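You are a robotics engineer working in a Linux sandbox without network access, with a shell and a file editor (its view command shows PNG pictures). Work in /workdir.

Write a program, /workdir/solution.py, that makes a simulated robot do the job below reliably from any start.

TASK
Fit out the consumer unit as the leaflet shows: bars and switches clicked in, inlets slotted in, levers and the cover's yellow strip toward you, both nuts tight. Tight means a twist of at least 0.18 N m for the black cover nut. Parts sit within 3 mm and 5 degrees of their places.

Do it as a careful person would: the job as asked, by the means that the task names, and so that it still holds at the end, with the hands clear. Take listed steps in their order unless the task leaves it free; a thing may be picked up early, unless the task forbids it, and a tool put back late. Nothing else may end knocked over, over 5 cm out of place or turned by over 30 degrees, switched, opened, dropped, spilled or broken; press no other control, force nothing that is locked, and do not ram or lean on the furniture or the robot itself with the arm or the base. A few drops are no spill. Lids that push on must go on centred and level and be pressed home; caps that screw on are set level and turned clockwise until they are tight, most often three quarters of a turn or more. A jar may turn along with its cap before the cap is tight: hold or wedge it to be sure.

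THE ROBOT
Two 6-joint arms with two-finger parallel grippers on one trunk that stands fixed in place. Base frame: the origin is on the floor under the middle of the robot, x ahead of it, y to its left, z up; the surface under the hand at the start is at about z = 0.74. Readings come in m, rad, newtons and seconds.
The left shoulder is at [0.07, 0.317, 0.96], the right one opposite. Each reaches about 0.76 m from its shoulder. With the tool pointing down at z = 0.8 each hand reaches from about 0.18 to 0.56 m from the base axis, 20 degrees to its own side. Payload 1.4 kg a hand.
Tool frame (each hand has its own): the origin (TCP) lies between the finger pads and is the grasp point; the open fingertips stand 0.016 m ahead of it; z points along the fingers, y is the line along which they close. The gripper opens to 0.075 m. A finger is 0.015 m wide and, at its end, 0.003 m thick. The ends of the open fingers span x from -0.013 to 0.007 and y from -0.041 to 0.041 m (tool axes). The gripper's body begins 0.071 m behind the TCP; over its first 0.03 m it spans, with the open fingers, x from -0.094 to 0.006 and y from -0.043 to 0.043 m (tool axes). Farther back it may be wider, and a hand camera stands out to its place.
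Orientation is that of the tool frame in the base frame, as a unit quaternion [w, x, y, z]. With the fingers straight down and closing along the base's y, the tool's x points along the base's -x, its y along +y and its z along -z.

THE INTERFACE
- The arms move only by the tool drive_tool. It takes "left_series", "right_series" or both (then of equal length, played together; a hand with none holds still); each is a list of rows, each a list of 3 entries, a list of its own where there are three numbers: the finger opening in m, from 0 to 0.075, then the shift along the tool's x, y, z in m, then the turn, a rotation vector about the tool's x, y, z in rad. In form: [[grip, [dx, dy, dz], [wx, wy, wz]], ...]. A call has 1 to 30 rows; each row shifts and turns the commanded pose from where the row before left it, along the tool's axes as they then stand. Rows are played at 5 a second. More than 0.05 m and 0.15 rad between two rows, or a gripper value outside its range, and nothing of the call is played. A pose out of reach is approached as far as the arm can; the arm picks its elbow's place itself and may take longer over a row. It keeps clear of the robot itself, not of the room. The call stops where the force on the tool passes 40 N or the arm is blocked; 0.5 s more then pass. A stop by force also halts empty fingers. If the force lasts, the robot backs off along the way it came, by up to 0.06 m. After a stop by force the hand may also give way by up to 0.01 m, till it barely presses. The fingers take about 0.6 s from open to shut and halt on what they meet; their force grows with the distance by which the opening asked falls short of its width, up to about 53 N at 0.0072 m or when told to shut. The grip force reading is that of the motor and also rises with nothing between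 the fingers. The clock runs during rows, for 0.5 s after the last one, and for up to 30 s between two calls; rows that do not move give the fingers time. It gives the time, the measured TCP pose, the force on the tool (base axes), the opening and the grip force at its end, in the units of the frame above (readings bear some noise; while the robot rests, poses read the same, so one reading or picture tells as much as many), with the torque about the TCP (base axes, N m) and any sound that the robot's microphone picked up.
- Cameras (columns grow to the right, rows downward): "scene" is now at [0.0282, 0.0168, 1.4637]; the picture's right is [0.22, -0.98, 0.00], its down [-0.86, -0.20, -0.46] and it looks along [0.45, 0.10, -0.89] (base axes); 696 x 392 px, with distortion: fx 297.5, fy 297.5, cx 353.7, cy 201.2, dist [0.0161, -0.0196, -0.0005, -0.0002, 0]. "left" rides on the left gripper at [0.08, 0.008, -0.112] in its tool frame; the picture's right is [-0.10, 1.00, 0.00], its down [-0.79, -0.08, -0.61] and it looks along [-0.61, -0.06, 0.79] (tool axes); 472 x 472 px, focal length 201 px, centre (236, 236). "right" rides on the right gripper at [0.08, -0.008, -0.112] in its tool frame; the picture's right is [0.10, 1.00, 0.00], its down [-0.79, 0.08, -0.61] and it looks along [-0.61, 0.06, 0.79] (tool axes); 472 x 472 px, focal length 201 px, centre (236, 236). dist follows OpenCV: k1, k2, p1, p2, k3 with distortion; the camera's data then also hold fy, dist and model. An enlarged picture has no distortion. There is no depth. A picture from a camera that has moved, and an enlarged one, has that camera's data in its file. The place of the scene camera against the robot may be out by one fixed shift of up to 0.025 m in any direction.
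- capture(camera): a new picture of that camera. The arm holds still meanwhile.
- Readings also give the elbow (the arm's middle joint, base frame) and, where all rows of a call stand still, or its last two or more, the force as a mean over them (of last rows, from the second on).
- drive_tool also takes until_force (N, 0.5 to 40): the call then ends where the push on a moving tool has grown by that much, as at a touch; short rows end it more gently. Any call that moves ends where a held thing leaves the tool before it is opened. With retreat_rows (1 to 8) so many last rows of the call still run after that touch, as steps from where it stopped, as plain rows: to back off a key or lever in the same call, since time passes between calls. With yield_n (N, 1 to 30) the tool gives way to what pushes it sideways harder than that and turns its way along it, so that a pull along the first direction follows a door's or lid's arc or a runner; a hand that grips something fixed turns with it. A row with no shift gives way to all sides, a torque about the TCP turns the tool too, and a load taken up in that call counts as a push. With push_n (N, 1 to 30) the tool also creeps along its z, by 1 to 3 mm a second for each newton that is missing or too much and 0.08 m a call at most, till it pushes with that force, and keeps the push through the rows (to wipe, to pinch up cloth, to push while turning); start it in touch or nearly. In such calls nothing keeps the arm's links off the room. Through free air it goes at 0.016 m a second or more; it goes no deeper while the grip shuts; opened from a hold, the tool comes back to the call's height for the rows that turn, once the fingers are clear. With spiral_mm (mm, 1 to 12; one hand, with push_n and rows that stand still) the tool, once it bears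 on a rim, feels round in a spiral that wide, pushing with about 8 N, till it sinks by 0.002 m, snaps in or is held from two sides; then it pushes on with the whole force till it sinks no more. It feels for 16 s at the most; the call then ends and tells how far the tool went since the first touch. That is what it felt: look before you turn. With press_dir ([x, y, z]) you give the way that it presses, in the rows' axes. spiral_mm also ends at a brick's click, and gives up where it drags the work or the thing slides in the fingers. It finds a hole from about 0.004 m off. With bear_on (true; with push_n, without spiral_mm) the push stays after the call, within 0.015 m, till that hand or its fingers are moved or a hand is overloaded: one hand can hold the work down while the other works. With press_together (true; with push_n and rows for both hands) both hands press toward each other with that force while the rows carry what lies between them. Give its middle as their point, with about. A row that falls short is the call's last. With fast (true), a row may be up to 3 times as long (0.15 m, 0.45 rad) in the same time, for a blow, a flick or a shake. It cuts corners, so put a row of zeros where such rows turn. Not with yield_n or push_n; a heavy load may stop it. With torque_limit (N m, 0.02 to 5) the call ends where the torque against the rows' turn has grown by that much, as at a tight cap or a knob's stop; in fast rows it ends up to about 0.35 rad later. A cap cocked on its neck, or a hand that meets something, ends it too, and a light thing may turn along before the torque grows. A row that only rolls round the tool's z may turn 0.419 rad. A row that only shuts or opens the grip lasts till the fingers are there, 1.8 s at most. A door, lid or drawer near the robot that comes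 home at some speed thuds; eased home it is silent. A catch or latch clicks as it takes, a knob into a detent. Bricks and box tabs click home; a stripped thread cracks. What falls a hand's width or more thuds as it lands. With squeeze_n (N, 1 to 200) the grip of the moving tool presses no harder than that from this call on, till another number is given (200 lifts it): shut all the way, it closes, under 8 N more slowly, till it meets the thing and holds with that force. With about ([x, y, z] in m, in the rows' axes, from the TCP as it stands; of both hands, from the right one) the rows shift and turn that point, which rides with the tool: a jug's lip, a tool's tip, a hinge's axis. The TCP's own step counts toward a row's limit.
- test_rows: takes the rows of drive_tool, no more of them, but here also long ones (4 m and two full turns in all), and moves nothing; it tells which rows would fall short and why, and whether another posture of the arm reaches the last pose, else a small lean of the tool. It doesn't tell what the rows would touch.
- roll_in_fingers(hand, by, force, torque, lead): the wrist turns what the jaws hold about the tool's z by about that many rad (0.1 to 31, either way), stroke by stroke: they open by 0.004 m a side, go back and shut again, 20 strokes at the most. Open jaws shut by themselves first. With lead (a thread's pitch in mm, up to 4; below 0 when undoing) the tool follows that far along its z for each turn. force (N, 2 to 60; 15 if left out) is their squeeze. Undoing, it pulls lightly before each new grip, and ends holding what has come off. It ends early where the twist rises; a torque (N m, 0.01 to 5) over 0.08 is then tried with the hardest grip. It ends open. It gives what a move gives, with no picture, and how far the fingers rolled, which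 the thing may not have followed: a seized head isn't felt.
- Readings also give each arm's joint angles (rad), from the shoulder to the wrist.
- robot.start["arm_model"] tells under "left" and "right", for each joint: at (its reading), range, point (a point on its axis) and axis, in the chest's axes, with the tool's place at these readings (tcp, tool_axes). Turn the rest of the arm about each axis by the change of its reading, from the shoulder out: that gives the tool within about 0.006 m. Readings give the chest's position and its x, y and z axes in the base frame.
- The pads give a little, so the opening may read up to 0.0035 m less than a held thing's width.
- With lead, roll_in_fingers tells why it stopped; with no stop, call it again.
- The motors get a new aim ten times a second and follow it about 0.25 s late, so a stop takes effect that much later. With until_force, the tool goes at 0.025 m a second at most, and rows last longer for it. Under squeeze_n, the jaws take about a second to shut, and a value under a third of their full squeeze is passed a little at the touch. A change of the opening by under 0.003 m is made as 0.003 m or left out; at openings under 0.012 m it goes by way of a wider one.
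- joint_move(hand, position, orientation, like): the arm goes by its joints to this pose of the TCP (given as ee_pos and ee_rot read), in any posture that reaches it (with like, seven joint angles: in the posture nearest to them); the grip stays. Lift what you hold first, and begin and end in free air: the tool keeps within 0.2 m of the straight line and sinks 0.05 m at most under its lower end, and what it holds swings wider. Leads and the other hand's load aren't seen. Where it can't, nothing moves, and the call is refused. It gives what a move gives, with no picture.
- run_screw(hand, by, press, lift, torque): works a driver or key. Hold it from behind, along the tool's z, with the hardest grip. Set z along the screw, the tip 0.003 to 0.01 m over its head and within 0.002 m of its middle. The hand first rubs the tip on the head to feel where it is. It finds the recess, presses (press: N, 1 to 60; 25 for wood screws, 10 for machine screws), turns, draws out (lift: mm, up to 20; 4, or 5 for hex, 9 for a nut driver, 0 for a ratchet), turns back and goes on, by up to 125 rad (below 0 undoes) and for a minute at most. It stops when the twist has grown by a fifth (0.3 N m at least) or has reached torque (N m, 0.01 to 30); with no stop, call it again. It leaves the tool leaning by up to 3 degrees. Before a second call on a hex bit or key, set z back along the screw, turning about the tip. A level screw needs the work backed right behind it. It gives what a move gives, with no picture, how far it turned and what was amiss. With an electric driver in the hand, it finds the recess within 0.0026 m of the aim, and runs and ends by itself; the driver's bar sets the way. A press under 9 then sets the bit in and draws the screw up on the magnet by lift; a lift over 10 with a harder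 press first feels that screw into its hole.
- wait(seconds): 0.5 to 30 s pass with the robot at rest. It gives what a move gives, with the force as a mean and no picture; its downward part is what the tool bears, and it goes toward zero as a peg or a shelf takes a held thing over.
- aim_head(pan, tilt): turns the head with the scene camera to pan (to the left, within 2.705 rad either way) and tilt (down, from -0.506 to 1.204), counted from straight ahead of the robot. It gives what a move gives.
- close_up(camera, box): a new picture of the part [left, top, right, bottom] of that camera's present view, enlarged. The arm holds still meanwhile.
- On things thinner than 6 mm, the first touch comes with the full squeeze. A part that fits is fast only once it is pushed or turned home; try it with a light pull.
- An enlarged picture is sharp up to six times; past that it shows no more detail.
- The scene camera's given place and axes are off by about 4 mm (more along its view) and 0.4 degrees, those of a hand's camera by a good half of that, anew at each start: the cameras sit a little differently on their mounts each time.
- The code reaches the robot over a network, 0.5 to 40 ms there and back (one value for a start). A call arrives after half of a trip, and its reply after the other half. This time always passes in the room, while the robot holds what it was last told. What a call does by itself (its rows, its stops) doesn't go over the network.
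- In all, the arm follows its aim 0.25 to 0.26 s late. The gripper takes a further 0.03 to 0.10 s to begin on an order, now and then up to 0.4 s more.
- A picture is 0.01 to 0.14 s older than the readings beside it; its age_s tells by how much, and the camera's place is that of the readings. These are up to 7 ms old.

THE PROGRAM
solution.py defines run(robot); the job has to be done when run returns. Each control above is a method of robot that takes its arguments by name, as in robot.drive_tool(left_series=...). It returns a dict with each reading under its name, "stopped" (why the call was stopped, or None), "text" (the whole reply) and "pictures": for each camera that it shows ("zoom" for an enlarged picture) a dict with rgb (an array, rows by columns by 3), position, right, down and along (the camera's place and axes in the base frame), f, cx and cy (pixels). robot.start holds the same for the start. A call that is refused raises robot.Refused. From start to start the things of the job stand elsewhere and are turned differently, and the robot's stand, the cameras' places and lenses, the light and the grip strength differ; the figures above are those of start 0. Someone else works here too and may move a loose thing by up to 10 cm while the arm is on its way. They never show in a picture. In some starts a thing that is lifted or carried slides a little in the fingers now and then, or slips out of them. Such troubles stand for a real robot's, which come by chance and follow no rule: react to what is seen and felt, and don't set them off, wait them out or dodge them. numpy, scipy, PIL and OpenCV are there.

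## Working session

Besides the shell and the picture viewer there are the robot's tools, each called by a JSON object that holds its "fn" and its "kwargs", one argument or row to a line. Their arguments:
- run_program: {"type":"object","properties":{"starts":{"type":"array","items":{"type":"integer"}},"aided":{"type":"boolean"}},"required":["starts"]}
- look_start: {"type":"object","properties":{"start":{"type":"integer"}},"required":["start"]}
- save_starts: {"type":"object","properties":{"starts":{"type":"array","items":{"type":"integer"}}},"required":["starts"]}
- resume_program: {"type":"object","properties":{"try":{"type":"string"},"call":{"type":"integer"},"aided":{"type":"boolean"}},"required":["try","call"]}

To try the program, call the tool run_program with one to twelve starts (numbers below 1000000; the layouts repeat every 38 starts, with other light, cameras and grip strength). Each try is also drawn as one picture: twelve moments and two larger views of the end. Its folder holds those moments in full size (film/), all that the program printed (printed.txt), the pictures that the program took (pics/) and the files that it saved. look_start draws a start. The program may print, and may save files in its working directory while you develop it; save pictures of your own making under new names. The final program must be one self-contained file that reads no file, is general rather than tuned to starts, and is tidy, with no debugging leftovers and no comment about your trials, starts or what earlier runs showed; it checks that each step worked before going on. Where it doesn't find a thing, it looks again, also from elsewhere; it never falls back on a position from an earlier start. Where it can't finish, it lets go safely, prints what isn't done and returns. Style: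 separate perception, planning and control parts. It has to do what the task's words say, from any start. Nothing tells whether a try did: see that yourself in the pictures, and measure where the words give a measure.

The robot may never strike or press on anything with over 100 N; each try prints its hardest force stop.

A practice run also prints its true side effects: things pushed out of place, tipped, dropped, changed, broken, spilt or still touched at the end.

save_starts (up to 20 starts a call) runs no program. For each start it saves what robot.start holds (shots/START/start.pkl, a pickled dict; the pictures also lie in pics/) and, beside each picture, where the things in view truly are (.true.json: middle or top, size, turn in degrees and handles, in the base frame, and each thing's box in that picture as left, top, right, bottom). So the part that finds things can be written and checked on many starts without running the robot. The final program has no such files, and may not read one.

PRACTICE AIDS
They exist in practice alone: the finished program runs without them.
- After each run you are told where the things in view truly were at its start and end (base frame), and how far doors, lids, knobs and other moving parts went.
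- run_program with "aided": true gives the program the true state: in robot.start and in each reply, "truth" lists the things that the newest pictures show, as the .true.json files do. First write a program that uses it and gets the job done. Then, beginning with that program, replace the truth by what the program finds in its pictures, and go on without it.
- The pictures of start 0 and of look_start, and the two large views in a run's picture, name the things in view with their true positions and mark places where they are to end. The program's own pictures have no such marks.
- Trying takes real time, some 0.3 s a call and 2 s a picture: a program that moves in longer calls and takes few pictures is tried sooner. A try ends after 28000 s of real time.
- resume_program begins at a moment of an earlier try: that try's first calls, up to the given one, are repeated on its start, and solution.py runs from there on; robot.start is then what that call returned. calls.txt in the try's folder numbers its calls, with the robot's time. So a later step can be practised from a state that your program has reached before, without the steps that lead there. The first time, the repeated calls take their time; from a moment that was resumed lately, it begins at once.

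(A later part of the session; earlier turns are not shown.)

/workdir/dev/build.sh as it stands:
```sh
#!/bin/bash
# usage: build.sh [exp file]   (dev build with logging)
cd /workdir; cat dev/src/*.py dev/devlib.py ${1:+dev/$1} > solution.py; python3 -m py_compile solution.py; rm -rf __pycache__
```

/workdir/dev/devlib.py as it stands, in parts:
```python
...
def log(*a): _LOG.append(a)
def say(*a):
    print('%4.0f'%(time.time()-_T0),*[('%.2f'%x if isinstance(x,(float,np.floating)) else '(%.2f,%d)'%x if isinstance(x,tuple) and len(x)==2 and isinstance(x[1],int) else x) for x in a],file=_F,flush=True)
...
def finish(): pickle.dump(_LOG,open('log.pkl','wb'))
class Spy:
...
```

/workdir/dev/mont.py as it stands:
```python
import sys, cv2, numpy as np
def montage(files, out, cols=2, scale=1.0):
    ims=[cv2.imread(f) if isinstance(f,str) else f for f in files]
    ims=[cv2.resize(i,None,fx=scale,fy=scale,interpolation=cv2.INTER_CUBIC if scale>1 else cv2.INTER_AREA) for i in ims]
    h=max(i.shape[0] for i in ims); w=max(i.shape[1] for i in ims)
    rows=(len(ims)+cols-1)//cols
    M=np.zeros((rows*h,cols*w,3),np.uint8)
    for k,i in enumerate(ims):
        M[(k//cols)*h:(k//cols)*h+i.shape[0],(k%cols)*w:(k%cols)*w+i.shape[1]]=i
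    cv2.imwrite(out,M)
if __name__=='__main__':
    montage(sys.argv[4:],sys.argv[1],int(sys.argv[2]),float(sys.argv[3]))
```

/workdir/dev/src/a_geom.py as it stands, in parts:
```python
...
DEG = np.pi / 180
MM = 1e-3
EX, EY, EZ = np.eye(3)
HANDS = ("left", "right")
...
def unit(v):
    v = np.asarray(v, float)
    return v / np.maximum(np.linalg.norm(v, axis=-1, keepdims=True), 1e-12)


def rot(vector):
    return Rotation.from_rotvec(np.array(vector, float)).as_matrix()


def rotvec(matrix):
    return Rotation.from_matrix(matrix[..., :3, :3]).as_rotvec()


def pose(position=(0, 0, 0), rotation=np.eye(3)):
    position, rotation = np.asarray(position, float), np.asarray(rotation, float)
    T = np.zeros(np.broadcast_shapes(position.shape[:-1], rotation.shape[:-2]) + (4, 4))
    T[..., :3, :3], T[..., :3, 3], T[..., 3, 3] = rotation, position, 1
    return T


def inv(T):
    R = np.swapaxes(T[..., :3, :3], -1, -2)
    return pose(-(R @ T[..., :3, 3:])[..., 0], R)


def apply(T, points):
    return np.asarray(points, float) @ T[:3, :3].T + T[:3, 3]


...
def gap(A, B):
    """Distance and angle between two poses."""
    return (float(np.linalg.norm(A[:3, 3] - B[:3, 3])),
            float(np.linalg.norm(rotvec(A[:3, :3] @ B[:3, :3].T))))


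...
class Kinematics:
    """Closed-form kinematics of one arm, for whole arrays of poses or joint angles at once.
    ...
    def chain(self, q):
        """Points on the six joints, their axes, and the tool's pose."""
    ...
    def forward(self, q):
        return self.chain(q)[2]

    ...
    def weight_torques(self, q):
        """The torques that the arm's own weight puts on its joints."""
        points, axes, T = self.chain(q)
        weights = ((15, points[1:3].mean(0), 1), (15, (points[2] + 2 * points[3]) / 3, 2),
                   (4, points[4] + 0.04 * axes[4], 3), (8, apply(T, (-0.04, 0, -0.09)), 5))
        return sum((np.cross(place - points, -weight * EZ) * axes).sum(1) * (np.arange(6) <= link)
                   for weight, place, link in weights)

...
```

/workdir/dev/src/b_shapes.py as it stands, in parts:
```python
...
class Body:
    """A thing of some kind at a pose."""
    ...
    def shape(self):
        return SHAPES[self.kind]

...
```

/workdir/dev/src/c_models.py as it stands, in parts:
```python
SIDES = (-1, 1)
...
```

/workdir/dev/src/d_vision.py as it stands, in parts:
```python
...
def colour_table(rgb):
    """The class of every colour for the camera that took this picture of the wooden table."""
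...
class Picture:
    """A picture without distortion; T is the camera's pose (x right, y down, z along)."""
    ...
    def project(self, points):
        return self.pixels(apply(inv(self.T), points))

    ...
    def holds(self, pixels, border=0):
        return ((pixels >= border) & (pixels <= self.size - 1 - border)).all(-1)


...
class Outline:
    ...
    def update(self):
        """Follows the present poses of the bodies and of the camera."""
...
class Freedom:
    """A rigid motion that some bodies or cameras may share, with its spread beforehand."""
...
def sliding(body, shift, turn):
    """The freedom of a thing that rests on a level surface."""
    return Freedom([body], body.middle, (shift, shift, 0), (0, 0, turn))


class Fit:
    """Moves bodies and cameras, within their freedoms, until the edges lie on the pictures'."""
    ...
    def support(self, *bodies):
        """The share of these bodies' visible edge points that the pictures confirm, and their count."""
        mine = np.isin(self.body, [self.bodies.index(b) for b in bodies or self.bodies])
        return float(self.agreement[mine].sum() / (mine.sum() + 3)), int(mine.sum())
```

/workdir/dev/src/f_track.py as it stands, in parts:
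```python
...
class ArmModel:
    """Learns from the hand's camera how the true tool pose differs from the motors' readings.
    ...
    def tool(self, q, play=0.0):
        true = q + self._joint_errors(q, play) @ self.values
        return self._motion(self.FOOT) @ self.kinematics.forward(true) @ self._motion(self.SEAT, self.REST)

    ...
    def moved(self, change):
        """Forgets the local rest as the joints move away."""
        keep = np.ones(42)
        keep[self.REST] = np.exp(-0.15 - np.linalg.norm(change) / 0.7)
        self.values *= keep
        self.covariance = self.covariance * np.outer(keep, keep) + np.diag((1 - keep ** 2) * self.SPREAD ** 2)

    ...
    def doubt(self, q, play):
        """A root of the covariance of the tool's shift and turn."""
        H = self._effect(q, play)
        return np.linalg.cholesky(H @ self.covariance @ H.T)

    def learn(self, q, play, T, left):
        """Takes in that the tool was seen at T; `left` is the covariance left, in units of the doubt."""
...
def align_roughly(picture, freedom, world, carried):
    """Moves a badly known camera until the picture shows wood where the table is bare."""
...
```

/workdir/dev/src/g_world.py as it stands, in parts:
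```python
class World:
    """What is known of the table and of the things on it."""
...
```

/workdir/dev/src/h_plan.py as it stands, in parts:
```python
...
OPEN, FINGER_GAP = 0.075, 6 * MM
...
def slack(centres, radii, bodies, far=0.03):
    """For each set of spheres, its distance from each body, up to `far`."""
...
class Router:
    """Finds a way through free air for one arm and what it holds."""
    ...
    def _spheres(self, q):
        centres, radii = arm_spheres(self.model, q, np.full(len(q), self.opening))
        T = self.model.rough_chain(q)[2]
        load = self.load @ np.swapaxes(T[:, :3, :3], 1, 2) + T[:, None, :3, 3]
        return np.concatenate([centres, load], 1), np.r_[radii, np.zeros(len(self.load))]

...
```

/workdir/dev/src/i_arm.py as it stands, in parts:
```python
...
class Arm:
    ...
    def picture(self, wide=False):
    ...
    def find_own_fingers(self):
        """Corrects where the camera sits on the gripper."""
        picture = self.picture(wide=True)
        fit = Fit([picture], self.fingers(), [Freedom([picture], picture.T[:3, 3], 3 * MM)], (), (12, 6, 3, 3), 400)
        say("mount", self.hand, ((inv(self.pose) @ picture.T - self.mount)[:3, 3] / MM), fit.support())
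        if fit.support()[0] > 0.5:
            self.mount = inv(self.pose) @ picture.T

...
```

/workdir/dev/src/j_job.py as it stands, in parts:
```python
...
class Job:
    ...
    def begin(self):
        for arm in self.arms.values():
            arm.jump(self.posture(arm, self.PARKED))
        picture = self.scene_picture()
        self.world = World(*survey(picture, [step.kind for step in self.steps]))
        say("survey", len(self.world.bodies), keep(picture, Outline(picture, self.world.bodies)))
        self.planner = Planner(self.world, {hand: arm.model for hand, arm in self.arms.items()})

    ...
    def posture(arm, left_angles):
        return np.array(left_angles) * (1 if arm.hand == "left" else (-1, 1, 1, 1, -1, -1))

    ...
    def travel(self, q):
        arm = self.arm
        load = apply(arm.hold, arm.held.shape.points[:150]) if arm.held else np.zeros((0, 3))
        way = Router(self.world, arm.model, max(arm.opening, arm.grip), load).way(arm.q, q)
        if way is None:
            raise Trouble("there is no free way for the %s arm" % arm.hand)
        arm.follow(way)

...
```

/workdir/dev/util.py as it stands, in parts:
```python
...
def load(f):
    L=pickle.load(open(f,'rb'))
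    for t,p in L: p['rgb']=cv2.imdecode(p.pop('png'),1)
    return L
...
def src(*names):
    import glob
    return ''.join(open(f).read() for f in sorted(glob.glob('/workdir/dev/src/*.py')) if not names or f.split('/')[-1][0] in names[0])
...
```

View /tmp/m.png

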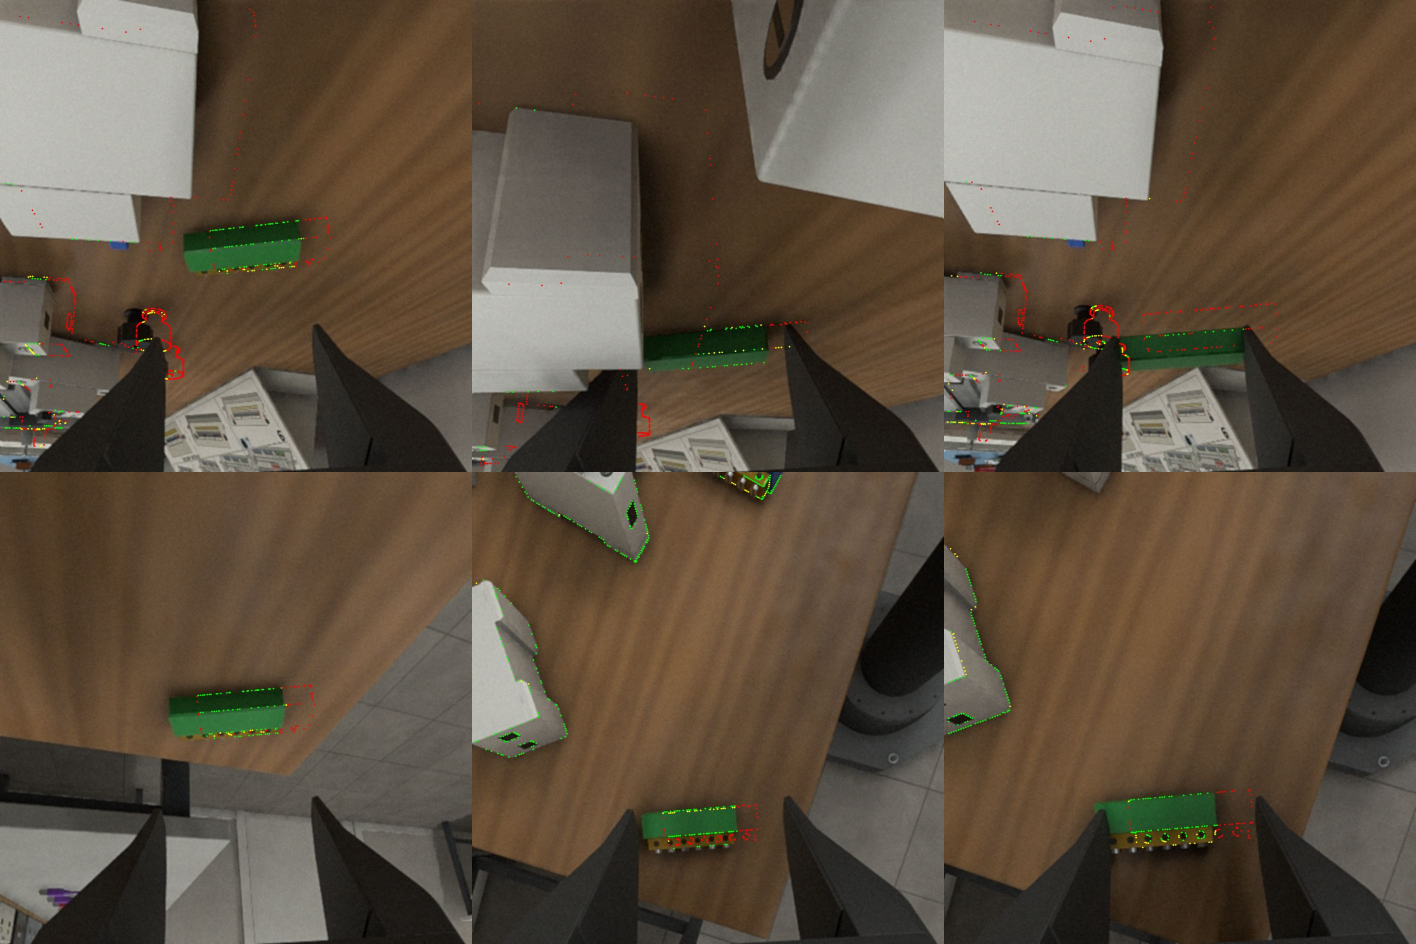

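```bash
cd /workdir; ls runs/013*/pics | tail -22 | tr '\n' ' '; cat runs/013*/pics/$(ls runs/013*/pics | grep json | tail -1); du -sh runs; df -h . | tail -1; cd dev; python3 - <<'E'
from util import *
L=pickle.load(open('../runs/013_start39/log.pkl','rb'))
np.set_printoptions(precision=2)
for l in L: print(l[4],((l[3]-l[4])*1e3).round())
D=pickle.load(open('../data/ctlfit_0.pkl','rb')); print(len(D),[np.shape(x) for x in D[0]])
E
cat exp4.py | cut -c1-220; cat an6.py t5.py t4.py | cut -c1-220
```

```text
023_left.json 023_left.png 026_left.json 026_left.png 028_left.json 028_left.png 031_left.json 031_left.png 033_zoom.json 033_zoom.png 036_zoom.json 036_zoom.png 041_zoom.json 041_zoom.png 045_zoom.json 045_zoom.png 050_zoom.json 050_zoom.png 052_zoom.json 052_zoom.png 055_zoom.json 055_zoom.png {"position": [0.308, 0.4995, 0.9142], "right": [-0.97, -0.2357, -0.06], "down": [-0.235, 0.9718, -0.0185], "along": [0.0627, -0.0037, -0.998], "f": 320.4, "cx": 236.0, "cy": 376.3, "age_s": 0.039}391M	runs
/dev/vda        252G  2.6G   79G   4% /
[-0.5   0.06  0.31  1.19 -0.02 -0.  ] [  3.  -8. -12.   6.  16.   2.]
[-0.75  0.24  0.2   1.11 -0.    1.29] [ 0.  7. -1. -7.  5.  7.]
[-0.7   0.3   0.2   0.9   0.45  0.5 ] [ 0. -4.  1.  1.  3.  3.]
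[-0.3   0.21  0.29  0.91 -0.39 -1.19] [-2. -8.  9. -9. -7. -6.]
[ 0.1  -0.    0.54  0.5   0.   -0.3 ] [ 2.  2.  6. -1. -2. -2.]
[-0.03  1.36 -1.26  1.22 -0.56  1.07] [  6.  46. -71.  36.  -0.  -1.]
[-0.02  1.46 -1.24  1.1  -0.57  1.08] [ -2.  56. -89.  46.   4.  -4.]
[-0.02  1.46 -1.25  1.1  -0.57  1.07] [ -4.  52. -82.  41.   6.  -2.]
[-0.02  1.31 -1.19  1.19 -0.57  1.07] [   1.   76. -143.   72.    2.   -0.]
[ 0.43  0.4   0.48  0.7   0.59 -1.45] [-2. -2.  4. -2. -1. -3.]
[ 0.42  0.55  0.54  0.49  0.58 -1.45] [ 0. -1.  2. -6.  3.  2.]
[ 0.42  0.4   0.47  0.72  0.59 -1.46] [ 2. -7. -0. -1.  0.  1.]
[ 0.98  0.82  0.03  1.18 -0.49 -0.78] [ 5. -1.  4. -4. -6.  1.]
[ 0.99  0.95  0.02  1.07 -0.51 -0.77] [ -1.  19.   3. -31.  23.  -1.]
[ 0.99  0.95  0.04  1.05 -0.53 -0.78] [ -5.   9.  11. -30.  43.  -5.]
73 [(), (), (), (), (), (), (), (), (), (), (), (), ()]

def run(robot):
    K=kins(robot); L=[]; log=[]
    jm(robot,'right',park_pose(K,'right'))
    h='left'; rng=np.random.default_rng(1)
    st={'cmd':pose([0.45,0.16,0.85],rot(EZ*-30*DEG)@DOWN)}
    jm(robot,h,st['cmd'])
    def go(T,tag,pic=True,n=None,g=0.075):
        d,a=gap(T,st['cmd']); n=n or max(1,int(np.ceil(max(d/0.03,a/0.14))))
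        rows=[];A=st['cmd']
        for B in between(st['cmd'],T,np.arange(1,n+1)/n):
            D=inv(A)@B; rows.append([g,D[:3,3].tolist(),rotvec(D).tolist()]); A=B
        r=robot.drive_tool(**{h+'_series':rows}); st['cmd']=T
        e=dict(tag=tag,cmd=T,T=read_pose(r,h),q=r[h+'_joint angles'],F=r[h+'_wrist_force'],M=r[h+'_ft_torque'],t=r['clock'],stopped=r['stopped'],g=r[h+'_gripper_width']); log.append(e)
        if pic: L.append((e,robot.close_up(camera=h,box=[86,0,386,300])['pictures']['zoom']))
    go(st['cmd'],'zero');go(st['cmd'],'zero',False);go(st['cmd'],'zero',False)
    for ax,name in zip(np.eye(3),'xyz'):
        for s in [1]*6+[-1]*8: go(shifted(st['cmd'],ax*s*0.0015),name)
    for i in range(30):
        while True:
            R=rot(rng.normal(size=3)*[.3,.3,0])@rot(EZ*rng.uniform(-130,80)*DEG)@DOWN
            T=pose(np.array([0.42,0.14,0.87])+rng.uniform(-1,1,3)*[.08,.12,.02],R)
            if K[h].inverse(between(st['cmd'],T,np.linspace(0,1,20)))[1].min()>0.08 and R[2,2]<-0.8: break
        go(T,'rand')
    pickle.dump(log,open('log.pkl','wb')); savepics('ctl.pkl',L)
    jm(robot,'left',pose([0.3,0.4,1.0],DOWN));jm(robot,'left',park_pose(K,'left')); robot.aim_head(pan=2.6,tilt=0)
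    for c in ('left','right','scene'): robot.capture(camera=c)
from util import *
exec(src('a'))
np.set_printoptions(precision=0,suppress=True,linewidth=200,floatmode='fixed',sign=' ')
d=pickle.load(open('/workdir/shots/0/start.pkl','rb')); K=Kinematics('left',d['arm_model']['left'],np.array(d['chest position']))
print(K.low/DEG,K.high/DEG,K.root*1e3)
E=pickle.load(open(f'../data/ctlfit_76.pkl','rb'))[:43]
f=lambda v:' '.join('%5.1f'%x for x in v*1e3)
q0=K.from_reading(E[0]['q']); t0=K.inverse(E[0]['true']@inv(inv(E[0]['T'])@E[0]['true']))[0]; X=inv(E[0]['T'])@E[0]['true']
for e in E[::1]:
    q=K.from_reading(e['q']); qc=K.inverse(e['cmd'])[0]; qt=K.inverse(e['true']@inv(X))[0]
    print(e['tag'][0],'read',' '.join('%3d'%round(x) for x in (q-q0)*1e3),'| dq',' '.join('%3d'%round(x) for x in (qc-q)*1e3),'| t-r',f(qt-t0-q+q0))
from util import *
exec(src('abcde').replace("        return area * support ** 6","        if 'neutral' in body.kind: print(body.kind,body.middle.round(3),body.q,round(area,1),len(known))\n        return area * support ** 6"))
KINDS=['earth bar']+['neutral bar']*2+['inlet']*4+['main switch']+['leakage switch']*2+['breaker']*6+['cover']+['nut']*2
s=int(sys.argv[1]);L=load(f'../data/scene_{s}.pkl')
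m=stitched([p for t,p in L if t=='tile']); pic=Picture(m,colour_table(m['rgb']))
table,B=survey(pic,KINDS)
from util import *
import time
exec(src('abcde').replace("            found = found[np.hypot","            best[-1].sc=found[:,0].max()\n            found = found[np.hypot"))
from truth import truth
s=int(sys.argv[1]); kind=sys.argv[2]; up=eval(sys.argv[3])
L=load(f'../data/scene_{s}.pkl')
m=stitched([p for t,p in L if t=='tile']); pic=Picture(m,colour_table(m['rgb']))
table,B=survey(pic,[]); F=Finder(pic); off=pickle.load(open(f'../data/map_{s}.pkl','rb'))[2]
print([((np.array(t['centre'])+off)[:2].round(3).tolist(),t['yaw']) for t in truth(s) if kind in t['name']])
for b in F.guesses(kind,up,B,8):
    a=b.middle[:2].round(3),round(np.arctan2(b.T[1,0],b.T[0,0])/DEG); w=F._worth(b,B); print('%.2f'%b.sc,a,b.middle[:2].round(3),round(np.arctan2(b.T[1,0],b.T[0,0])/DEG),b.q,'%.1f'%w,[interfere(b,o) for o in B])
```

```bash
cd /workdir/dev; cat > exp9.py <<'E'

def run(robot):
  job=Job(Spy(robot))
  try:
    job.begin(); W=job.world; rng=np.random.default_rng(3)
    log('map',W.table_edges,[(b.kind,b.T) for b in W.bodies])
    for h in HANDS:
        arm=job.arm=job.arms[h]; job.travel(job.posture(arm,job.TRIAL_POSTURES[0])); m0=arm.mount; arm.find_own_fingers(); log('mount',h,m0,arm.mount)
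        Q=[]; R=Router(W,arm.model,OPEN,np.zeros((0,3)))
        while len(Q)<36:
            q=rng.uniform([-1.1,-.3,-1.2,-.3,-1,-2],[1.0,1.3,1.,1.45,1,2]); q=job.posture(arm,q)
            T=arm.kinematics.forward(q)
            if T[2,2]>-0.55 or T[2,3]>0.98 or T[2,3]<0.86: continue
            c,r=R._spheres(q[None])
            if (c[0,:,2]-r).min()<0.86 or slack(c,r,R.bodies,.06).min()<0.05: continue
            P=Picture(dict(rgb=np.zeros((296,472,3)),f=201,cx=236,cy=236),None,T@arm.mount)
            n=sum(P.holds(P.project(apply(b.T,b.shape.points[:100]))).mean()*(4 if b.kind=='unit' else 2.5 if b.kind=='cover' else 1) for b in W.bodies[1:] if np.linalg.norm(b.middle-P.T[:3,3])<.5)
            if n>(7 if h=='left' else 4.5): Q.append(q)
        while Q:
            q=Q.pop(np.argmin([np.abs(q-arm.q).sum() for q in Q]))
            try: job.travel(q)
            except Trouble as e: say(e); continue
            p=arm.picture(True); log('shot',h,arm.q,arm.play,arm.read_pose,arm.opening,cv2.imencode('.png',p.rgb)[1],p.f,p.centre)
        job.travel(job.posture(arm,job.PARKED))
  except Exception: say(traceback.format_exc())
  finish()
E
./build.sh exp9.py
```

```text
(no output)
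```

{"fn": "run_program", "kwargs": {
  "starts": [39,40,41]
}}

```text
start 39: the program ran to its end; ended at 224 s after 168 calls; force stops 0; side effects: none; picture: runs/014_start39/film.png
truly, at the start (base frame, m): cable inlet middle [0.284, -0.128, 0.758], turned 36.0 degrees; cable inlet middle [0.33, 0.034, 0.758], turned -116.0 degrees; cable inlet middle [0.291, -0.05, 0.758], turned -121.0 degrees; cable inlet middle [0.28, 0.126, 0.758], turned 31.0 degrees; white front cover middle [0.416, -0.488, 0.763], turned -41.0 degrees; red main switch middle [0.472, 0.44, 0.758], turned 33.0 degrees; blue earth leakage switch middle [0.564, 0.279, 0.758], turned -79.0 degrees; narrow circuit breaker middle [0.545, 0.075, 0.776], turned -115.0 degrees; narrow circuit breaker middle [0.433, 0.315, 0.776], turned -108.0 degrees; narrow circuit breaker middle [0.446, 0.271, 0.776], turned -94.0 degrees; blue earth leakage switch middle [0.611, 0.386, 0.758], turned -174.0 degrees; narrow circuit breaker middle [0.445, 0.232, 0.776], turned -102.0 degrees; narrow circuit breaker middle [0.502, 0.152, 0.776], turned -83.0 degrees; narrow circuit breaker middle [0.412, 0.107, 0.776], turned -105.0 degrees; green earth bar middle [0.646, 0.226, 0.746], turned 25.0 degrees; blue neutral bar middle [0.348, 0.266, 0.746], turned 163.0 degrees
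truly, at the end (base frame, m): cable inlet middle [0.284, -0.128, 0.758], turned 36.0 degrees; cable inlet middle [0.33, 0.034, 0.758], turned -116.0 degrees; cable inlet middle [0.291, -0.05, 0.758], turned -121.0 degrees; cable inlet middle [0.28, 0.126, 0.758], turned 31.0 degrees; white front cover middle [0.416, -0.488, 0.763], turned -41.0 degrees; red main switch middle [0.472, 0.44, 0.758], turned 33.0 degrees; blue earth leakage switch middle [0.564, 0.279, 0.758], turned -79.0 degrees; narrow circuit breaker middle [0.545, 0.075, 0.776], turned -115.0 degrees; narrow circuit breaker middle [0.433, 0.315, 0.776], turned -108.0 degrees; narrow circuit breaker middle [0.446, 0.271, 0.776], turned -94.0 degrees; blue earth leakage switch middle [0.611, 0.386, 0.758], turned -174.0 degrees; narrow circuit breaker middle [0.445, 0.232, 0.776], turned -102.0 degrees; narrow circuit breaker middle [0.502, 0.152, 0.776], turned -83.0 degrees; narrow circuit breaker middle [0.412, 0.107, 0.776], turned -105.0 degrees; green earth bar middle [0.646, 0.226, 0.746], turned 25.0 degrees; blue neutral bar middle [0.348, 0.266, 0.746], turned 163.0 degrees

start 40: the program ran to its end; ended at 218 s after 166 calls; force stops 0; side effects: none; picture: runs/014_start40/film.png
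truly, at the start (base frame, m): cable inlet middle [0.368, -0.059, 0.758], turned 119.0 degrees; cable inlet middle [0.408, 0.007, 0.758], turned 50.0 degrees; cable inlet middle [0.347, 0.044, 0.758], turned -38.0 degrees; cable inlet middle [0.361, -0.202, 0.758], turned -34.0 degrees; white front cover middle [0.449, -0.42, 0.763], turned 157.0 degrees; red main switch middle [0.683, 0.314, 0.758], turned -88.0 degrees; blue earth leakage switch middle [0.817, 0.262, 0.758], turned 5.0 degrees; narrow circuit breaker middle [0.69, 0.111, 0.776], turned -67.0 degrees; narrow circuit breaker middle [0.51, 0.39, 0.776], turned -82.0 degrees; narrow circuit breaker middle [0.478, 0.337, 0.776], turned -92.0 degrees; blue earth leakage switch middle [0.629, 0.223, 0.776], turned -100.0 degrees; narrow circuit breaker middle [0.403, 0.215, 0.776], turned -93.0 degrees; narrow circuit breaker middle [0.535, 0.278, 0.776], turned -85.0 degrees; narrow circuit breaker middle [0.541, 0.182, 0.776], turned -105.0 degrees; green earth bar middle [0.366, 0.3, 0.746], turned 165.0 degrees; blue neutral bar middle [0.539, 0.468, 0.746], turned 114.0 degrees
truly, at the end (base frame, m): cable inlet middle [0.368, -0.059, 0.758], turned 119.0 degrees; cable inlet middle [0.408, 0.007, 0.758], turned 50.0 degrees; cable inlet middle [0.347, 0.044, 0.758], turned -38.0 degrees; cable inlet middle [0.361, -0.202, 0.758], turned -34.0 degrees; white front cover middle [0.449, -0.42, 0.763], turned 157.0 degrees; red main switch middle [0.683, 0.314, 0.758], turned -88.0 degrees; blue earth leakage switch middle [0.817, 0.262, 0.758], turned 5.0 degrees; narrow circuit breaker middle [0.69, 0.111, 0.776], turned -67.0 degrees; narrow circuit breaker middle [0.51, 0.39, 0.776], turned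 -82.0 degrees; narrow circuit breaker middle [0.478, 0.337, 0.776], turned -92.0 degrees; blue earth leakage switch middle [0.629, 0.223, 0.776], turned -100.0 degrees; narrow circuit breaker middle [0.403, 0.215, 0.776], turned -93.0 degrees; narrow circuit breaker middle [0.535, 0.278, 0.776], turned -85.0 degrees; narrow circuit breaker middle [0.541, 0.182, 0.776], turned -105.0 degrees; green earth bar middle [0.366, 0.3, 0.746], turned 165.0 degrees; blue neutral bar middle [0.539, 0.468, 0.746], turned 114.0 degrees

start 41: the program ran to its end; ended at 222 s after 166 calls; force stops 0; side effects: none; picture: runs/014_start41/film.png
truly, at the start (base frame, m): cable inlet middle [0.658, 0.02, 0.758], turned -162.0 degrees; cable inlet middle [0.385, -0.044, 0.758], turned 57.0 degrees; cable inlet middle [0.517, -0.233, 0.758], turned 160.0 degrees; cable inlet middle [0.357, -0.29, 0.758], turned -167.0 degrees; white front cover middle [0.585, -0.404, 0.763], turned -169.0 degrees; red main switch middle [0.65, 0.397, 0.758], turned -109.0 degrees; blue earth leakage switch middle [0.364, 0.096, 0.758], turned 97.0 degrees; narrow circuit breaker middle [0.589, 0.177, 0.776], turned -91.0 degrees; narrow circuit breaker middle [0.441, 0.424, 0.776], turned -57.0 degrees; narrow circuit breaker middle [0.347, 0.275, 0.776], turned -111.0 degrees; blue earth leakage switch middle [0.659, 0.273, 0.776], turned -94.0 degrees; narrow circuit breaker middle [0.478, 0.301, 0.776], turned -107.0 degrees; narrow circuit breaker middle [0.484, 0.222, 0.776], turned -87.0 degrees; narrow circuit breaker middle [0.485, 0.18, 0.776], turned -80.0 degrees; green earth bar middle [0.385, 0.184, 0.746], turned 93.0 degrees; blue neutral bar middle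 [0.313, 0.381, 0.746], turned -147.0 degrees
truly, at the end (base frame, m): cable inlet middle [0.658, 0.02, 0.758], turned -162.0 degrees; cable inlet middle [0.385, -0.044, 0.758], turned 57.0 degrees; cable inlet middle [0.517, -0.233, 0.758], turned 160.0 degrees; cable inlet middle [0.357, -0.29, 0.758], turned -167.0 degrees; white front cover middle [0.585, -0.404, 0.763], turned -169.0 degrees; red main switch middle [0.65, 0.397, 0.758], turned -109.0 degrees; blue earth leakage switch middle [0.364, 0.096, 0.758], turned 97.0 degrees; narrow circuit breaker middle [0.589, 0.177, 0.776], turned -91.0 degrees; narrow circuit breaker middle [0.441, 0.424, 0.776], turned -57.0 degrees; narrow circuit breaker middle [0.347, 0.275, 0.776], turned -111.0 degrees; blue earth leakage switch middle [0.659, 0.273, 0.776], turned -94.0 degrees; narrow circuit breaker middle [0.478, 0.301, 0.776], turned -107.0 degrees; narrow circuit breaker middle [0.484, 0.222, 0.776], turned -87.0 degrees; narrow circuit breaker middle [0.485, 0.18, 0.776], turned -80.0 degrees; green earth bar middle [0.385, 0.184, 0.746], turned 93.0 degrees; blue neutral bar middle [0.313, 0.381, 0.746], turned -147.0 degrees
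```

```bash
cat /workdir/runs/014*/log.txt | cut -c1-260
```

```text
  15 survey 21 #1
  21 mount left [ 0.1  0.1 -3.8] (0.92,151)
 100 mount right [ 1.0 -2.7  1.5] (0.93,152)
  15 survey 21 #1
  21 mount left [-1.8 -1.9  1.8] (0.96,152)
  95 mount right [ 1.7 -1.8  1.9] (0.96,152)
  14 survey 21 #1
  20 mount left [ 0.6  1.4 -2.4] (0.96,152)
  95 mount right [ 2.7 -1.2  1.5] (0.95,152)
```

```bash
cd /workdir/dev; export OMP_NUM_THREADS=1 OPENBLAS_NUM_THREADS=1; cat > cal1.py <<'E'
from util import *
exec(src('abcdefg'))
cv2.setNumThreads(1)
d=pickle.load(open('/workdir/shots/0/start.pkl','rb'))
K={h:Kinematics(h,d['arm_model'][h],np.array(d['chest position'])) for h in HANDS}
for s in sys.argv[1:]:
    L=pickle.load(open(f'../runs/014_start{s}/log.pkl','rb'))
    _,edges,B=[l for l in L if l[0]=='map'][0]; W=World(np.random.rand(5,2),[Body(*b) for b in B]); W.table_edges=edges
    M={l[1]:l[3] for l in L if l[0]=='mount'}; out=[]; P=[]; col={}; last={}
    for l in L:
        if l[0]!='shot': continue
        _,h,q,play,rp,op,png,f,c=l; rgb=cv2.imdecode(png,1)
        if h not in col: col[h]=colour_table(rgb); model=ArmModel(K[h])
        best=None
        for k,scale in enumerate((0.5,1,1.5)):
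            T=model.tool(q,play); pic=Picture(dict(rgb=rgb,f=f,cx=c[0]+.5,cy=c[1]+.5),col[h],T@M[h])
            root=model.doubt(q,play); root=np.linalg.cholesky(root@root.T+np.diag(np.r_[[.01]*3,[.02]*3]*scale)**2)
            fingers=[Body("finger "+n,T@pose(sd*op/2*EY)) for n,sd in zip("-+",SIDES)]
            own=Freedom([pic]+fingers,T[:3,3],basis=root)
            if k: align_roughly(pic,own,W,fingers)
            fit=Fit([pic],W.bodies[1:],[own],fingers+W.bodies[:1],(12,6,3,3))
            if best is None or fit.support()[0]>best[0]: best=(fit.support()[0],pic)
            if best[0]>.7: break
        if best[0]>.55:
            pic=best[1]; model.moved(np.ones(6)); model.learn(q,play,pic.T@inv(M[h]),np.eye(6)*.1); P.append(pic); out.append([h,q,play,rp,None,best[0]])
        else: print('bad',h,best[0])
    for it in range(3):
        Fit(P,W.bodies[1:],[sliding(b,2*MM,2*DEG) for b in W.bodies[2:]],W.bodies[:1],(3,),120)
        for pic in P: Fit([pic],W.bodies[1:],[Freedom([pic],pic.T[:3,3],5*MM,DEG)],W.bodies[:1],(3,))
    for o,pic in zip(out,P): o[4]=pic.T@inv(M[o[0]])
    print(s,len(out),np.mean([o[5] for o in out]),[round(gap(b.T,T)[0]*1e3,1) for b,(_,T) in zip(W.bodies,B)])
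    pickle.dump(out,open(f'../data/cal_{s}.pkl','wb'))
E
time (python3 cal1.py 39 > /tmp/a.txt & python3 cal1.py 40 41 > /tmp/b.txt; wait; cat /tmp/a.txt /tmp/b.txt)
```

```text
39 72 0.8578011489145821 [0.0, 0.0, 0.2, 0.1, 0.8, 0.2, 0.2, 0.2, 0.3, 0.2, 0.3, 0.3, 0.2, 0.5, 0.2, 0.2, 0.3, 0.2, 0.1, 0.3, 0.5]
40 72 0.8596193053356438 [0.0, 0.0, 0.0, 0.3, 0.4, 0.3, 0.4, 0.5, 0.2, 0.1, 0.1, 0.0, 0.1, 0.6, 0.1, 0.1, 0.2, 0.3, 0.7, 0.5, 0.4]
41 72 0.8708650910834621 [0.0, 0.0, 0.1, 0.1, 0.6, 0.1, 0.1, 0.2, 0.2, 0.1, 0.3, 0.2, 0.2, 0.4, 0.0, 0.2, 0.3, 0.4, 0.1, 0.7, 0.6]
real	0m34.882s
user	0m51.354s
sys	0m0.737s
```

```bash
cd /workdir/dev; export OMP_NUM_THREADS=1 OPENBLAS_NUM_THREADS=1; cat > cal2.py <<'E'
from util import *
from scipy.optimize import least_squares
exec(src('abcdefg'))
d=pickle.load(open('/workdir/shots/0/start.pkl','rb'))
K={h:Kinematics(h,d['arm_model'][h],np.array(d['chest position'])) for h in HANDS}
np.set_printoptions(precision=1,floatmode='fixed',linewidth=200)
G={'foot':[15,15,3,3,3,10],'off':[30,30,30,40,40,40],'sag':[0,3,3,8,8,8],'play':[3,3,3,3,3,3],'droop':[0,0,0,3,3,3],'seat':[3,3,3,20,20,20],'gain':[20]*6,'quad':[20]*6}
def fitm(D,k,use):
    load=[k.weight_torques(o[1]) for o in D]; Q=np.array([o[1] for o in D]); PL=np.array([o[2] for o in D]); load=np.array(load); TT=np.array([o[4] for o in D])
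    def res(x,full=False):
        v={n:np.zeros(6) for n in G}; v.update({n:x[6*i:6*i+6]*G[n]*1e-3 for i,n in enumerate(use)})
        m=lambda t:pose(t[:3],rot(t[3:]))
        T=m(v['foot'])@k.forward(Q+v['off']+v['sag']*load+v['play']*PL+v['droop']*np.tanh(load/.08)+v['gain']*np.sin(Q)+v['quad']*(np.cos(Q)-1))@m(v['seat'])
        r=np.c_[(TT-T)[:,:3,3],rotvec(TT@inv(T))]*1e3
        return (r,v) if full else np.r_[(r/[.8,.8,.8,3,3,3]).ravel(),x]
    o=least_squares(res,np.zeros(6*len(use))); return res(o.x,True)
base=['foot','off','sag','play','droop','seat']
for s in (39,40,41):
  for h in HANDS:
    D=[o for o in pickle.load(open(f'../data/cal_{s}.pkl','rb')) if o[0]==h]
    print(s,h,'fk-read',np.abs([(K[h].forward(o[1])-o[3])[:3,3]*1e3 for o in D]).max(0))
    for use in (base,base+['gain','quad']):
        r,v=fitm(D,K[h],use); print('  ',r.std(0),*[n+' '+str((v[n]*1e3).round(0 if n in('foot','off','seat','gain','quad') else 1).tolist()).replace('.0,',',').replace(' ','') for n in use if len(use)>6])
E
python3 cal2.py
```

```text
39 left fk-read [0.5 0.9 0.7]
   [1.3 1.3 1.0 1.9 2.5 2.8]
   [1.2 1.3 0.7 2.1 2.3 2.7] foot [-20,2,3,-1,-10,2.0] off [-1,-0,10,-65,20,-23.0] sag [-0,0.4,0.9,0.9,1.1,0.9] play [-2.8,-0.2,0.3,0.2,-0.6,-1.0] droop [-0,0,0,3,3.9,1.6] seat [1,0,-0,-0,1,-6.0] gain [-1,-7,-3,-5,-1,-1.0] quad [1,-27,3,6,5,-2.0]
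39 right fk-read [0.6 0.6 1.0]
   [0.6 0.5 0.5 1.6 2.3 1.2]
   [0.6 0.5 0.5 1.5 2.3 1.2] foot [0,1,-5,-3,-8,-1.0] off [-8,1,-11,45,34,-36.0] sag [-0,0.8,1.1,5.8,1.4,-0.0] play [-2.9,-0.9,-0.4,-1.1,-0.9,-0.5] droop [-0,-0,-0,1,1.4,-0.1] seat [1,-0,-0,5,-3,-9.0] gain [-1,-3,-0,-1,-3,-0.0] quad [-3,-3,0,3,-1,-0.0]
40 left fk-read [0.4 0.7 0.8]
   [0.6 0.7 0.7 2.8 2.6 1.3]
   [0.6 0.6 0.6 2.7 2.5 1.3] foot [14,23,-5,1,-24,1.0] off [12,19,-3,44,-18,-4.0] sag [0,-0.2,0,12.2,3.6,0.5] play [-2.8,-0.6,0.3,-0.1,-1,-1.2] droop [-0,-0,0,0.3,1.1,0.9] seat [1,-0,-1,1,-0,-1.0] gain [-0,7,-1,5,-2,-1.0] quad [4,-6,-5,-1,2,1.0]
40 right fk-read [0.6 0.6 0.9]
   [1.6 1.2 1.0 2.3 4.7 4.2]
   [1.6 1.2 0.9 2.2 4.7 4.1] foot [-10,18,1,-2,-12,2.0] off [21,16,-26,-37,-34,25.0] sag [0,0.2,3.8,1.6,1,0.1] play [-2.6,-0.5,0.1,-0.7,-1.3,-0.1] droop [0,-0,-0,1.2,2.7,0.2] seat [1,0,-1,-1,-1,6.0] gain [-2,6,-1,-1,1,-0.0] quad [-0,15,-12,1,1,-2.0]
41 left fk-read [0.5 0.5 0.9]
   [0.6 0.5 0.4 1.2 2.1 1.7]
   [0.5 0.5 0.4 1.2 2.0 1.7] foot [8,-6,-2,4,-3,-1.0] off [-1,-4,-13,-25,15,-32.0] sag [-0,0.5,1.7,0.2,0.2,0.4] play [-3,-0.8,-0.1,-0,-0.7,-0.4] droop [0,0,0,2.1,1.3,0.6] seat [1,-0,1,-4,4,-8.0] gain [1,3,-4,-6,-5,-1.0] quad [-3,9,-3,4,2,-0.0]
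41 right fk-read [0.7 0.7 0.9]
   [0.9 1.3 0.6 2.0 2.5 1.9]
   [0.8 1.1 0.5 2.0 2.6 2.2] foot [39,-5,-7,1,-13,6.0] off [13,0,-3,63,-69,8.0] sag [-0,1,-0.7,7.7,0,-0.1] play [-2.6,-1.2,0.2,-0.4,-1.5,-1.3] droop [-0,-0,-0,0.5,1,-0.2] seat [1,0,-0,-0,3,1.0] gain [-3,0,-7,4,-3,-0.0] quad [-5,17,-19,11,1,1.0]
```

```bash
cd /workdir/dev; export OMP_NUM_THREADS=1 OPENBLAS_NUM_THREADS=1; cat > cal3.py <<'E'
exec(open('cal2.py').read().split("base=")[0])
def fitm(D,k,G):
    use=list(G)
    load=np.array([k.weight_torques(o[1]) for o in D]); Q=np.array([o[1] for o in D]); PL=np.array([o[2] for o in D]); TT=np.array([o[4] for o in D])
    def res(x,full=False):
        v=collections.defaultdict(lambda:np.zeros(6)); v.update({n:x[6*i:6*i+6]*G[n]*1e-3 for i,n in enumerate(use)})
        m=lambda t:pose(t[:3],rot(t[3:]))
        P,A,T=k.chain(Q+v['off']+v['sag']*load+v['play']*PL+v['droop']*np.tanh(load/.08)+v['gain']*np.sin(Q)+v['quad']*(np.cos(Q)-1))
        for j in range(4): T[:,:3,3]+=v['len'][j]*unit(P[:,j+1]-P[:,j])
        T[:,:3,3]+=v['len'][4]*A[:,1]+v['len'][5]*A[:,4]
        T=m(v['foot'])@T@m(v['seat'])
        r=np.c_[(TT-T)[:,:3,3],rotvec(TT@inv(T))]*1e3
        return (r,v) if full else np.r_[(r/[.6,.6,.6,2,2,2]).ravel(),x]
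    o=least_squares(res,np.zeros(6*len(use))); return res(o.x,True)+(o.cost,)
B={'foot':[25,25,8,3,3,10],'off':[30,30,30,50,50,40],'sag':[0,3,3,8,8,8],'play':[3,3,3,3,3,3],'droop':[0,0,0,3,3,3],'seat':[3,3,3,8,8,8]}
V={'base':B,'seat':dict(B,seat=[20,20,20,8,8,8]),'len':dict(B,len=[10]*6),'tilt':dict(B,foot=[25,25,8,30,30,10])}
for s in (39,40,41):
  for h in HANDS:
    D=[o for o in pickle.load(open(f'../data/cal_{s}.pkl','rb')) if o[0]==h]
    R={n:fitm(D,K[h],G) for n,G in V.items()}; print(s,h,{n:round(r[2]) for n,r in R.items()})
    n=min(R,key=lambda n:R[n][2]); r,v,c=R[n]
    print('  ',r.std(0),*[n+' '+str((v[n]*1e3).round(0 if n in('foot','off','seat','gain','quad') else 1).tolist()).replace('.0,',',').replace(' ','') for n in V[n]])
E
python3 cal3.py
```

```text
39 left {'base': 306, 'seat': 306, 'len': 286, 'tilt': 297}
   [1.2 1.3 0.8 1.8 2.3 2.8] foot [-19,2,4,-1,-12,1.0] off [0,-7,34,-79,19,-27.0] sag [-0,1.1,-2.1,9.2,2.8,2.0] play [-2.8,-0,0.3,0.1,-0.7,-1.1] droop [-0,0,-0,3.5,4.1,3.4] seat [1,0,-0,-0,1,-1.0] len [6.2,-0.3,-4.2,0,-0.1,-1.3]
39 right {'base': 91, 'seat': 91, 'len': 88, 'tilt': 85}
   [0.6 0.5 0.5 1.4 2.3 1.1] foot [3,2,-5,-2,-11,-1.0] off [-8,3,-12,42,35,-43.0] sag [0,0.7,1.2,7.7,7.3,0.0] play [-2.9,-1,-0.3,-1.2,-0.7,-0.5] droop [-0,-0,-0,0.8,1.8,0.0] seat [1,0,-0,5,-3,-2.0]
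40 left {'base': 173, 'seat': 173, 'len': 166, 'tilt': 130}
   [0.6 0.6 0.7 2.1 2.6 1.3] foot [20,24,-8,2,-29,1.0] off [12,11,1,57,-20,-5.0] sag [-0,1.2,-1.5,10.7,10.9,1.6] play [-2.8,-0.5,0.3,0.1,-0.3,-1.4] droop [-0,0,-0,0.6,1.5,2.9] seat [1,-0,-0,0,1,-0.0]
40 right {'base': 468, 'seat': 468, 'len': 454, 'tilt': 456}
   [1.6 1.2 0.9 2.3 4.7 4.2] foot [-9,19,-0,-1,-14,2.0] off [20,16,-4,-39,-35,32.0] sag [-0,0.3,0.2,5.3,3.4,0.7] play [-2.7,-0.6,0,-0.4,-1.2,-0.4] droop [-0,-0,0,1.5,2.5,1.3] seat [1,-0,-0,-1,-1,1.0] len [2.7,-0.2,-1.6,-1.8,-0.2,-1.4]
41 left {'base': 85, 'seat': 85, 'len': 80, 'tilt': 83}
   [0.5 0.6 0.4 1.1 2.0 1.7] foot [9,-6,-1,4,-4,-1.0] off [-2,-1,-5,-36,14,-38.0] sag [-0,0.6,-0,7,9.1,1.4] play [-3,-0.9,-0.1,0.2,-0.7,-0.4] droop [-0,-0,-0,2.1,1.9,2.4] seat [1,-0,1,-4,4,-2.0] len [1.5,-0.4,-0.9,-0.6,0.1,-1.0]
41 right {'base': 221, 'seat': 221, 'len': 193, 'tilt': 208}
   [0.8 1.1 0.6 1.9 2.4 1.9] foot [43,-3,-8,2,-15,4.0] off [15,2,-1,65,-70,8.0] sag [-0,1,-2.2,11.6,6.7,-0.5] play [-2.5,-1.4,0,-0.4,-1.4,-1.0] droop [-0,0,0,1.4,1.3,-0.9] seat [0,0,-1,-0,4,0.0] len [1.3,-1.4,-1.9,-1.2,0.4,-0.7]
```

```bash
cd /workdir/dev; export OMP_NUM_THREADS=1 OPENBLAS_NUM_THREADS=1; cat > cal4.py <<'E'
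exec(open('cal3.py').read().split("for s in (39")[0])
for s,h in ((39,'left'),(40,'right')):
    D=[o for o in pickle.load(open(f'../data/cal_{s}.pkl','rb')) if o[0]==h]
    r,v,c=fitm(D,K[h],V['tilt'])
    for i in np.argsort([o[1][1] for o in D]):
        o=D[i]
        if s==39 or np.abs(r[i,:3]).max()>1.5: print(' '.join('%5.2f'%x for x in o[1]),'|',' '.join('%4.1f'%x for x in r[i]),'| true-read',' '.join('%3.0f'%x for x in (o[4]-o[3])[:3,3]*1e3),'%.2f'%o[5])
E
python3 cal4.py
```

```text
-0.34 -0.28  1.00 -0.06 -0.33 -0.80 |  0.9  0.4 -0.1 -1.9  3.5 -0.4 | true-read -23   3  11 0.88
 0.17 -0.20  0.83  0.53 -0.79  0.97 | -0.2 -0.8 -0.4  0.5  3.0 -5.3 | true-read -22   9   5 0.87
-0.53 -0.19  0.83  0.87  0.53  0.71 |  0.2  0.1 -0.8 -3.0 -1.1 -1.6 | true-read -22   1   3 0.84
-0.21 -0.15  0.80  0.16  0.43  0.44 |  0.4 -0.8 -0.2  0.7  0.9  0.6 | true-read -24   2  10 0.88
-0.46 -0.12  0.38  1.14  0.40 -1.33 |  0.2 -0.2 -0.2  2.5 -2.2 -0.1 | true-read -18  -1   5 0.84
 0.38 -0.12  0.50  0.60 -0.42  0.44 |  0.5 -0.5  0.5 -0.2  0.2 -1.1 | true-read -23  10   8 0.89
-0.23 -0.11  0.88  0.15  0.74  0.99 |  1.0 -1.0 -0.6 -1.9  1.2 -3.0 | true-read -27   4   9 0.84
-0.65 -0.11  0.67  0.31 -0.19 -0.23 | -0.1 -0.3 -0.1  1.1  2.6 -2.9 | true-read -21   1   9 0.86
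-0.29 -0.07  0.76  0.04  0.07 -1.12 |  0.3 -0.6 -0.5 -1.8  2.1 -0.9 | true-read -23   2  13 0.89
 0.38 -0.05  0.85  0.27 -0.82 -0.94 |  0.4  0.2 -0.8  0.9  1.8 -2.6 | true-read -24   7   5 0.85
-0.41 -0.05  0.43  1.18 -0.29 -0.33 | -0.8 -0.8 -0.1 -0.2 -0.0 -0.4 | true-read -20   0  -1 0.85
-0.50 -0.04  0.45  0.89 -0.39  1.50 | -0.3 -0.3 -0.1 -0.7  1.8 -1.2 | true-read -18   3   6 0.87
-0.85  0.02  0.47  0.93  0.21 -0.43 | -0.6 -0.9 -0.2  1.9  0.1  1.1 | true-read -22  -5   3 0.84
-0.04  0.03  0.82 -0.17  0.20  1.41 |  0.4 -0.9 -0.6  1.2 -0.9  0.3 | true-read -27   5  12 0.87
 0.07  0.05  0.49  1.27 -0.19  1.94 | -0.4  0.0  0.4 -0.0  1.9 -2.6 | true-read -17   9   2 0.82
 0.70  0.07  0.49  0.64 -0.58  0.30 |  0.1  0.4  0.7  1.1 -1.4 -0.3 | true-read -24  11   4 0.86
-0.32  0.12  0.64 -0.03 -0.58  0.85 | -0.4 -0.5  0.1 -0.6  0.6 -3.2 | true-read -23   6  10 0.87
-0.15  0.19  0.30  0.65 -0.17  1.09 | -0.4 -0.8  0.8 -1.3 -2.9 -2.8 | true-read -21   5   8 0.86
 0.12  0.23  0.09  1.13 -0.44  0.36 | -0.7 -0.7  0.1 -0.4  2.6 -2.6 | true-read -20   9   2 0.86
-0.29  0.26  0.36  1.20  0.21  1.01 |  0.0  0.0  0.2 -0.5 -1.8 -1.6 | true-read -18   3  -0 0.80
-0.62  0.27  0.24  0.56  0.01  0.96 | -0.7 -0.3 -0.3  1.4 -1.1 -0.7 | true-read -22   1   8 0.87
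 0.16  0.28  0.37  1.30 -0.93  0.20 |  0.1  0.5  0.1  0.7 -2.2 -1.9 | true-read -24   8  -6 0.86
 0.60  0.33  0.41  0.30 -0.73  0.83 | -0.4 -0.1 -0.2 -0.7  3.6  0.2 | true-read -26  12   5 0.87
 0.17  0.34  0.22  0.82 -0.69 -0.95 | -0.2 -0.6  0.5  3.0 -0.7 -2.5 | true-read -21   7   2 0.83
 0.25  0.41  0.39  0.07 -0.73 -1.45 | -0.1 -0.1  1.1  1.1 -3.0 -0.1 | true-read -25   8   9 0.90
-0.31  0.46  0.04  0.53  0.37  1.65 | -1.0 -0.6  0.9 -2.1 -3.5 -0.9 | true-read -25   3  10 0.85
-0.73  0.47 -0.14  1.00  0.36 -0.26 | -0.8 -0.6  0.9  1.0 -1.5 -1.6 | true-read -22  -4   4 0.86
-0.49  0.62 -0.16  0.84 -0.55  1.32 | -1.7 -0.8  1.5 -1.3 -4.5 -3.1 | true-read -21   2   4 0.87
 0.77  0.64 -0.18  1.05 -0.94  0.83 | -0.4 -0.0  1.0  0.4  1.8 -2.3 | true-read -26  11  -2 0.88
-0.30  0.70 -0.17  1.30 -0.44 -1.09 | -0.4 -1.0  0.5  2.9 -1.1 -3.1 | true-read -18   3  -4 0.87
-0.64  0.70 -0.32  0.76  0.26  1.93 | -0.9 -0.1  1.0  2.1 -2.0  1.4 | true-read -22   3  10 0.85
-0.61  0.87 -0.54  0.95  0.77  0.84 | -1.7 -0.2  1.7 -3.7 -6.0 -0.4 | true-read -26  -1   6 0.86
 0.15  0.87 -0.82  1.20 -0.63 -0.41 | -0.7  1.3 -0.0 -2.6  0.8  2.7 | true-read -20   7   1 0.88
 0.32  0.91 -0.87  1.37 -0.22  0.66 | -0.3  0.5 -1.0 -2.7  1.8  3.5 | true-read -20  10   0 0.86
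-0.19  0.93 -0.93  1.18 -0.14 -0.37 |  2.3  3.6 -2.1  0.2  0.5  6.9 | true-read -16   6   1 0.87
-0.53  1.10 -1.10  1.29 -0.10  0.95 |  6.1  6.2 -3.8 -0.7  4.8  9.9 | true-read -11   9  -1 0.87
 0.16  0.19  0.29  1.36  0.47 -0.34 |  9.0 -6.6  4.8  5.7 24.3 23.5 | true-read  -6  14   1 0.72
```

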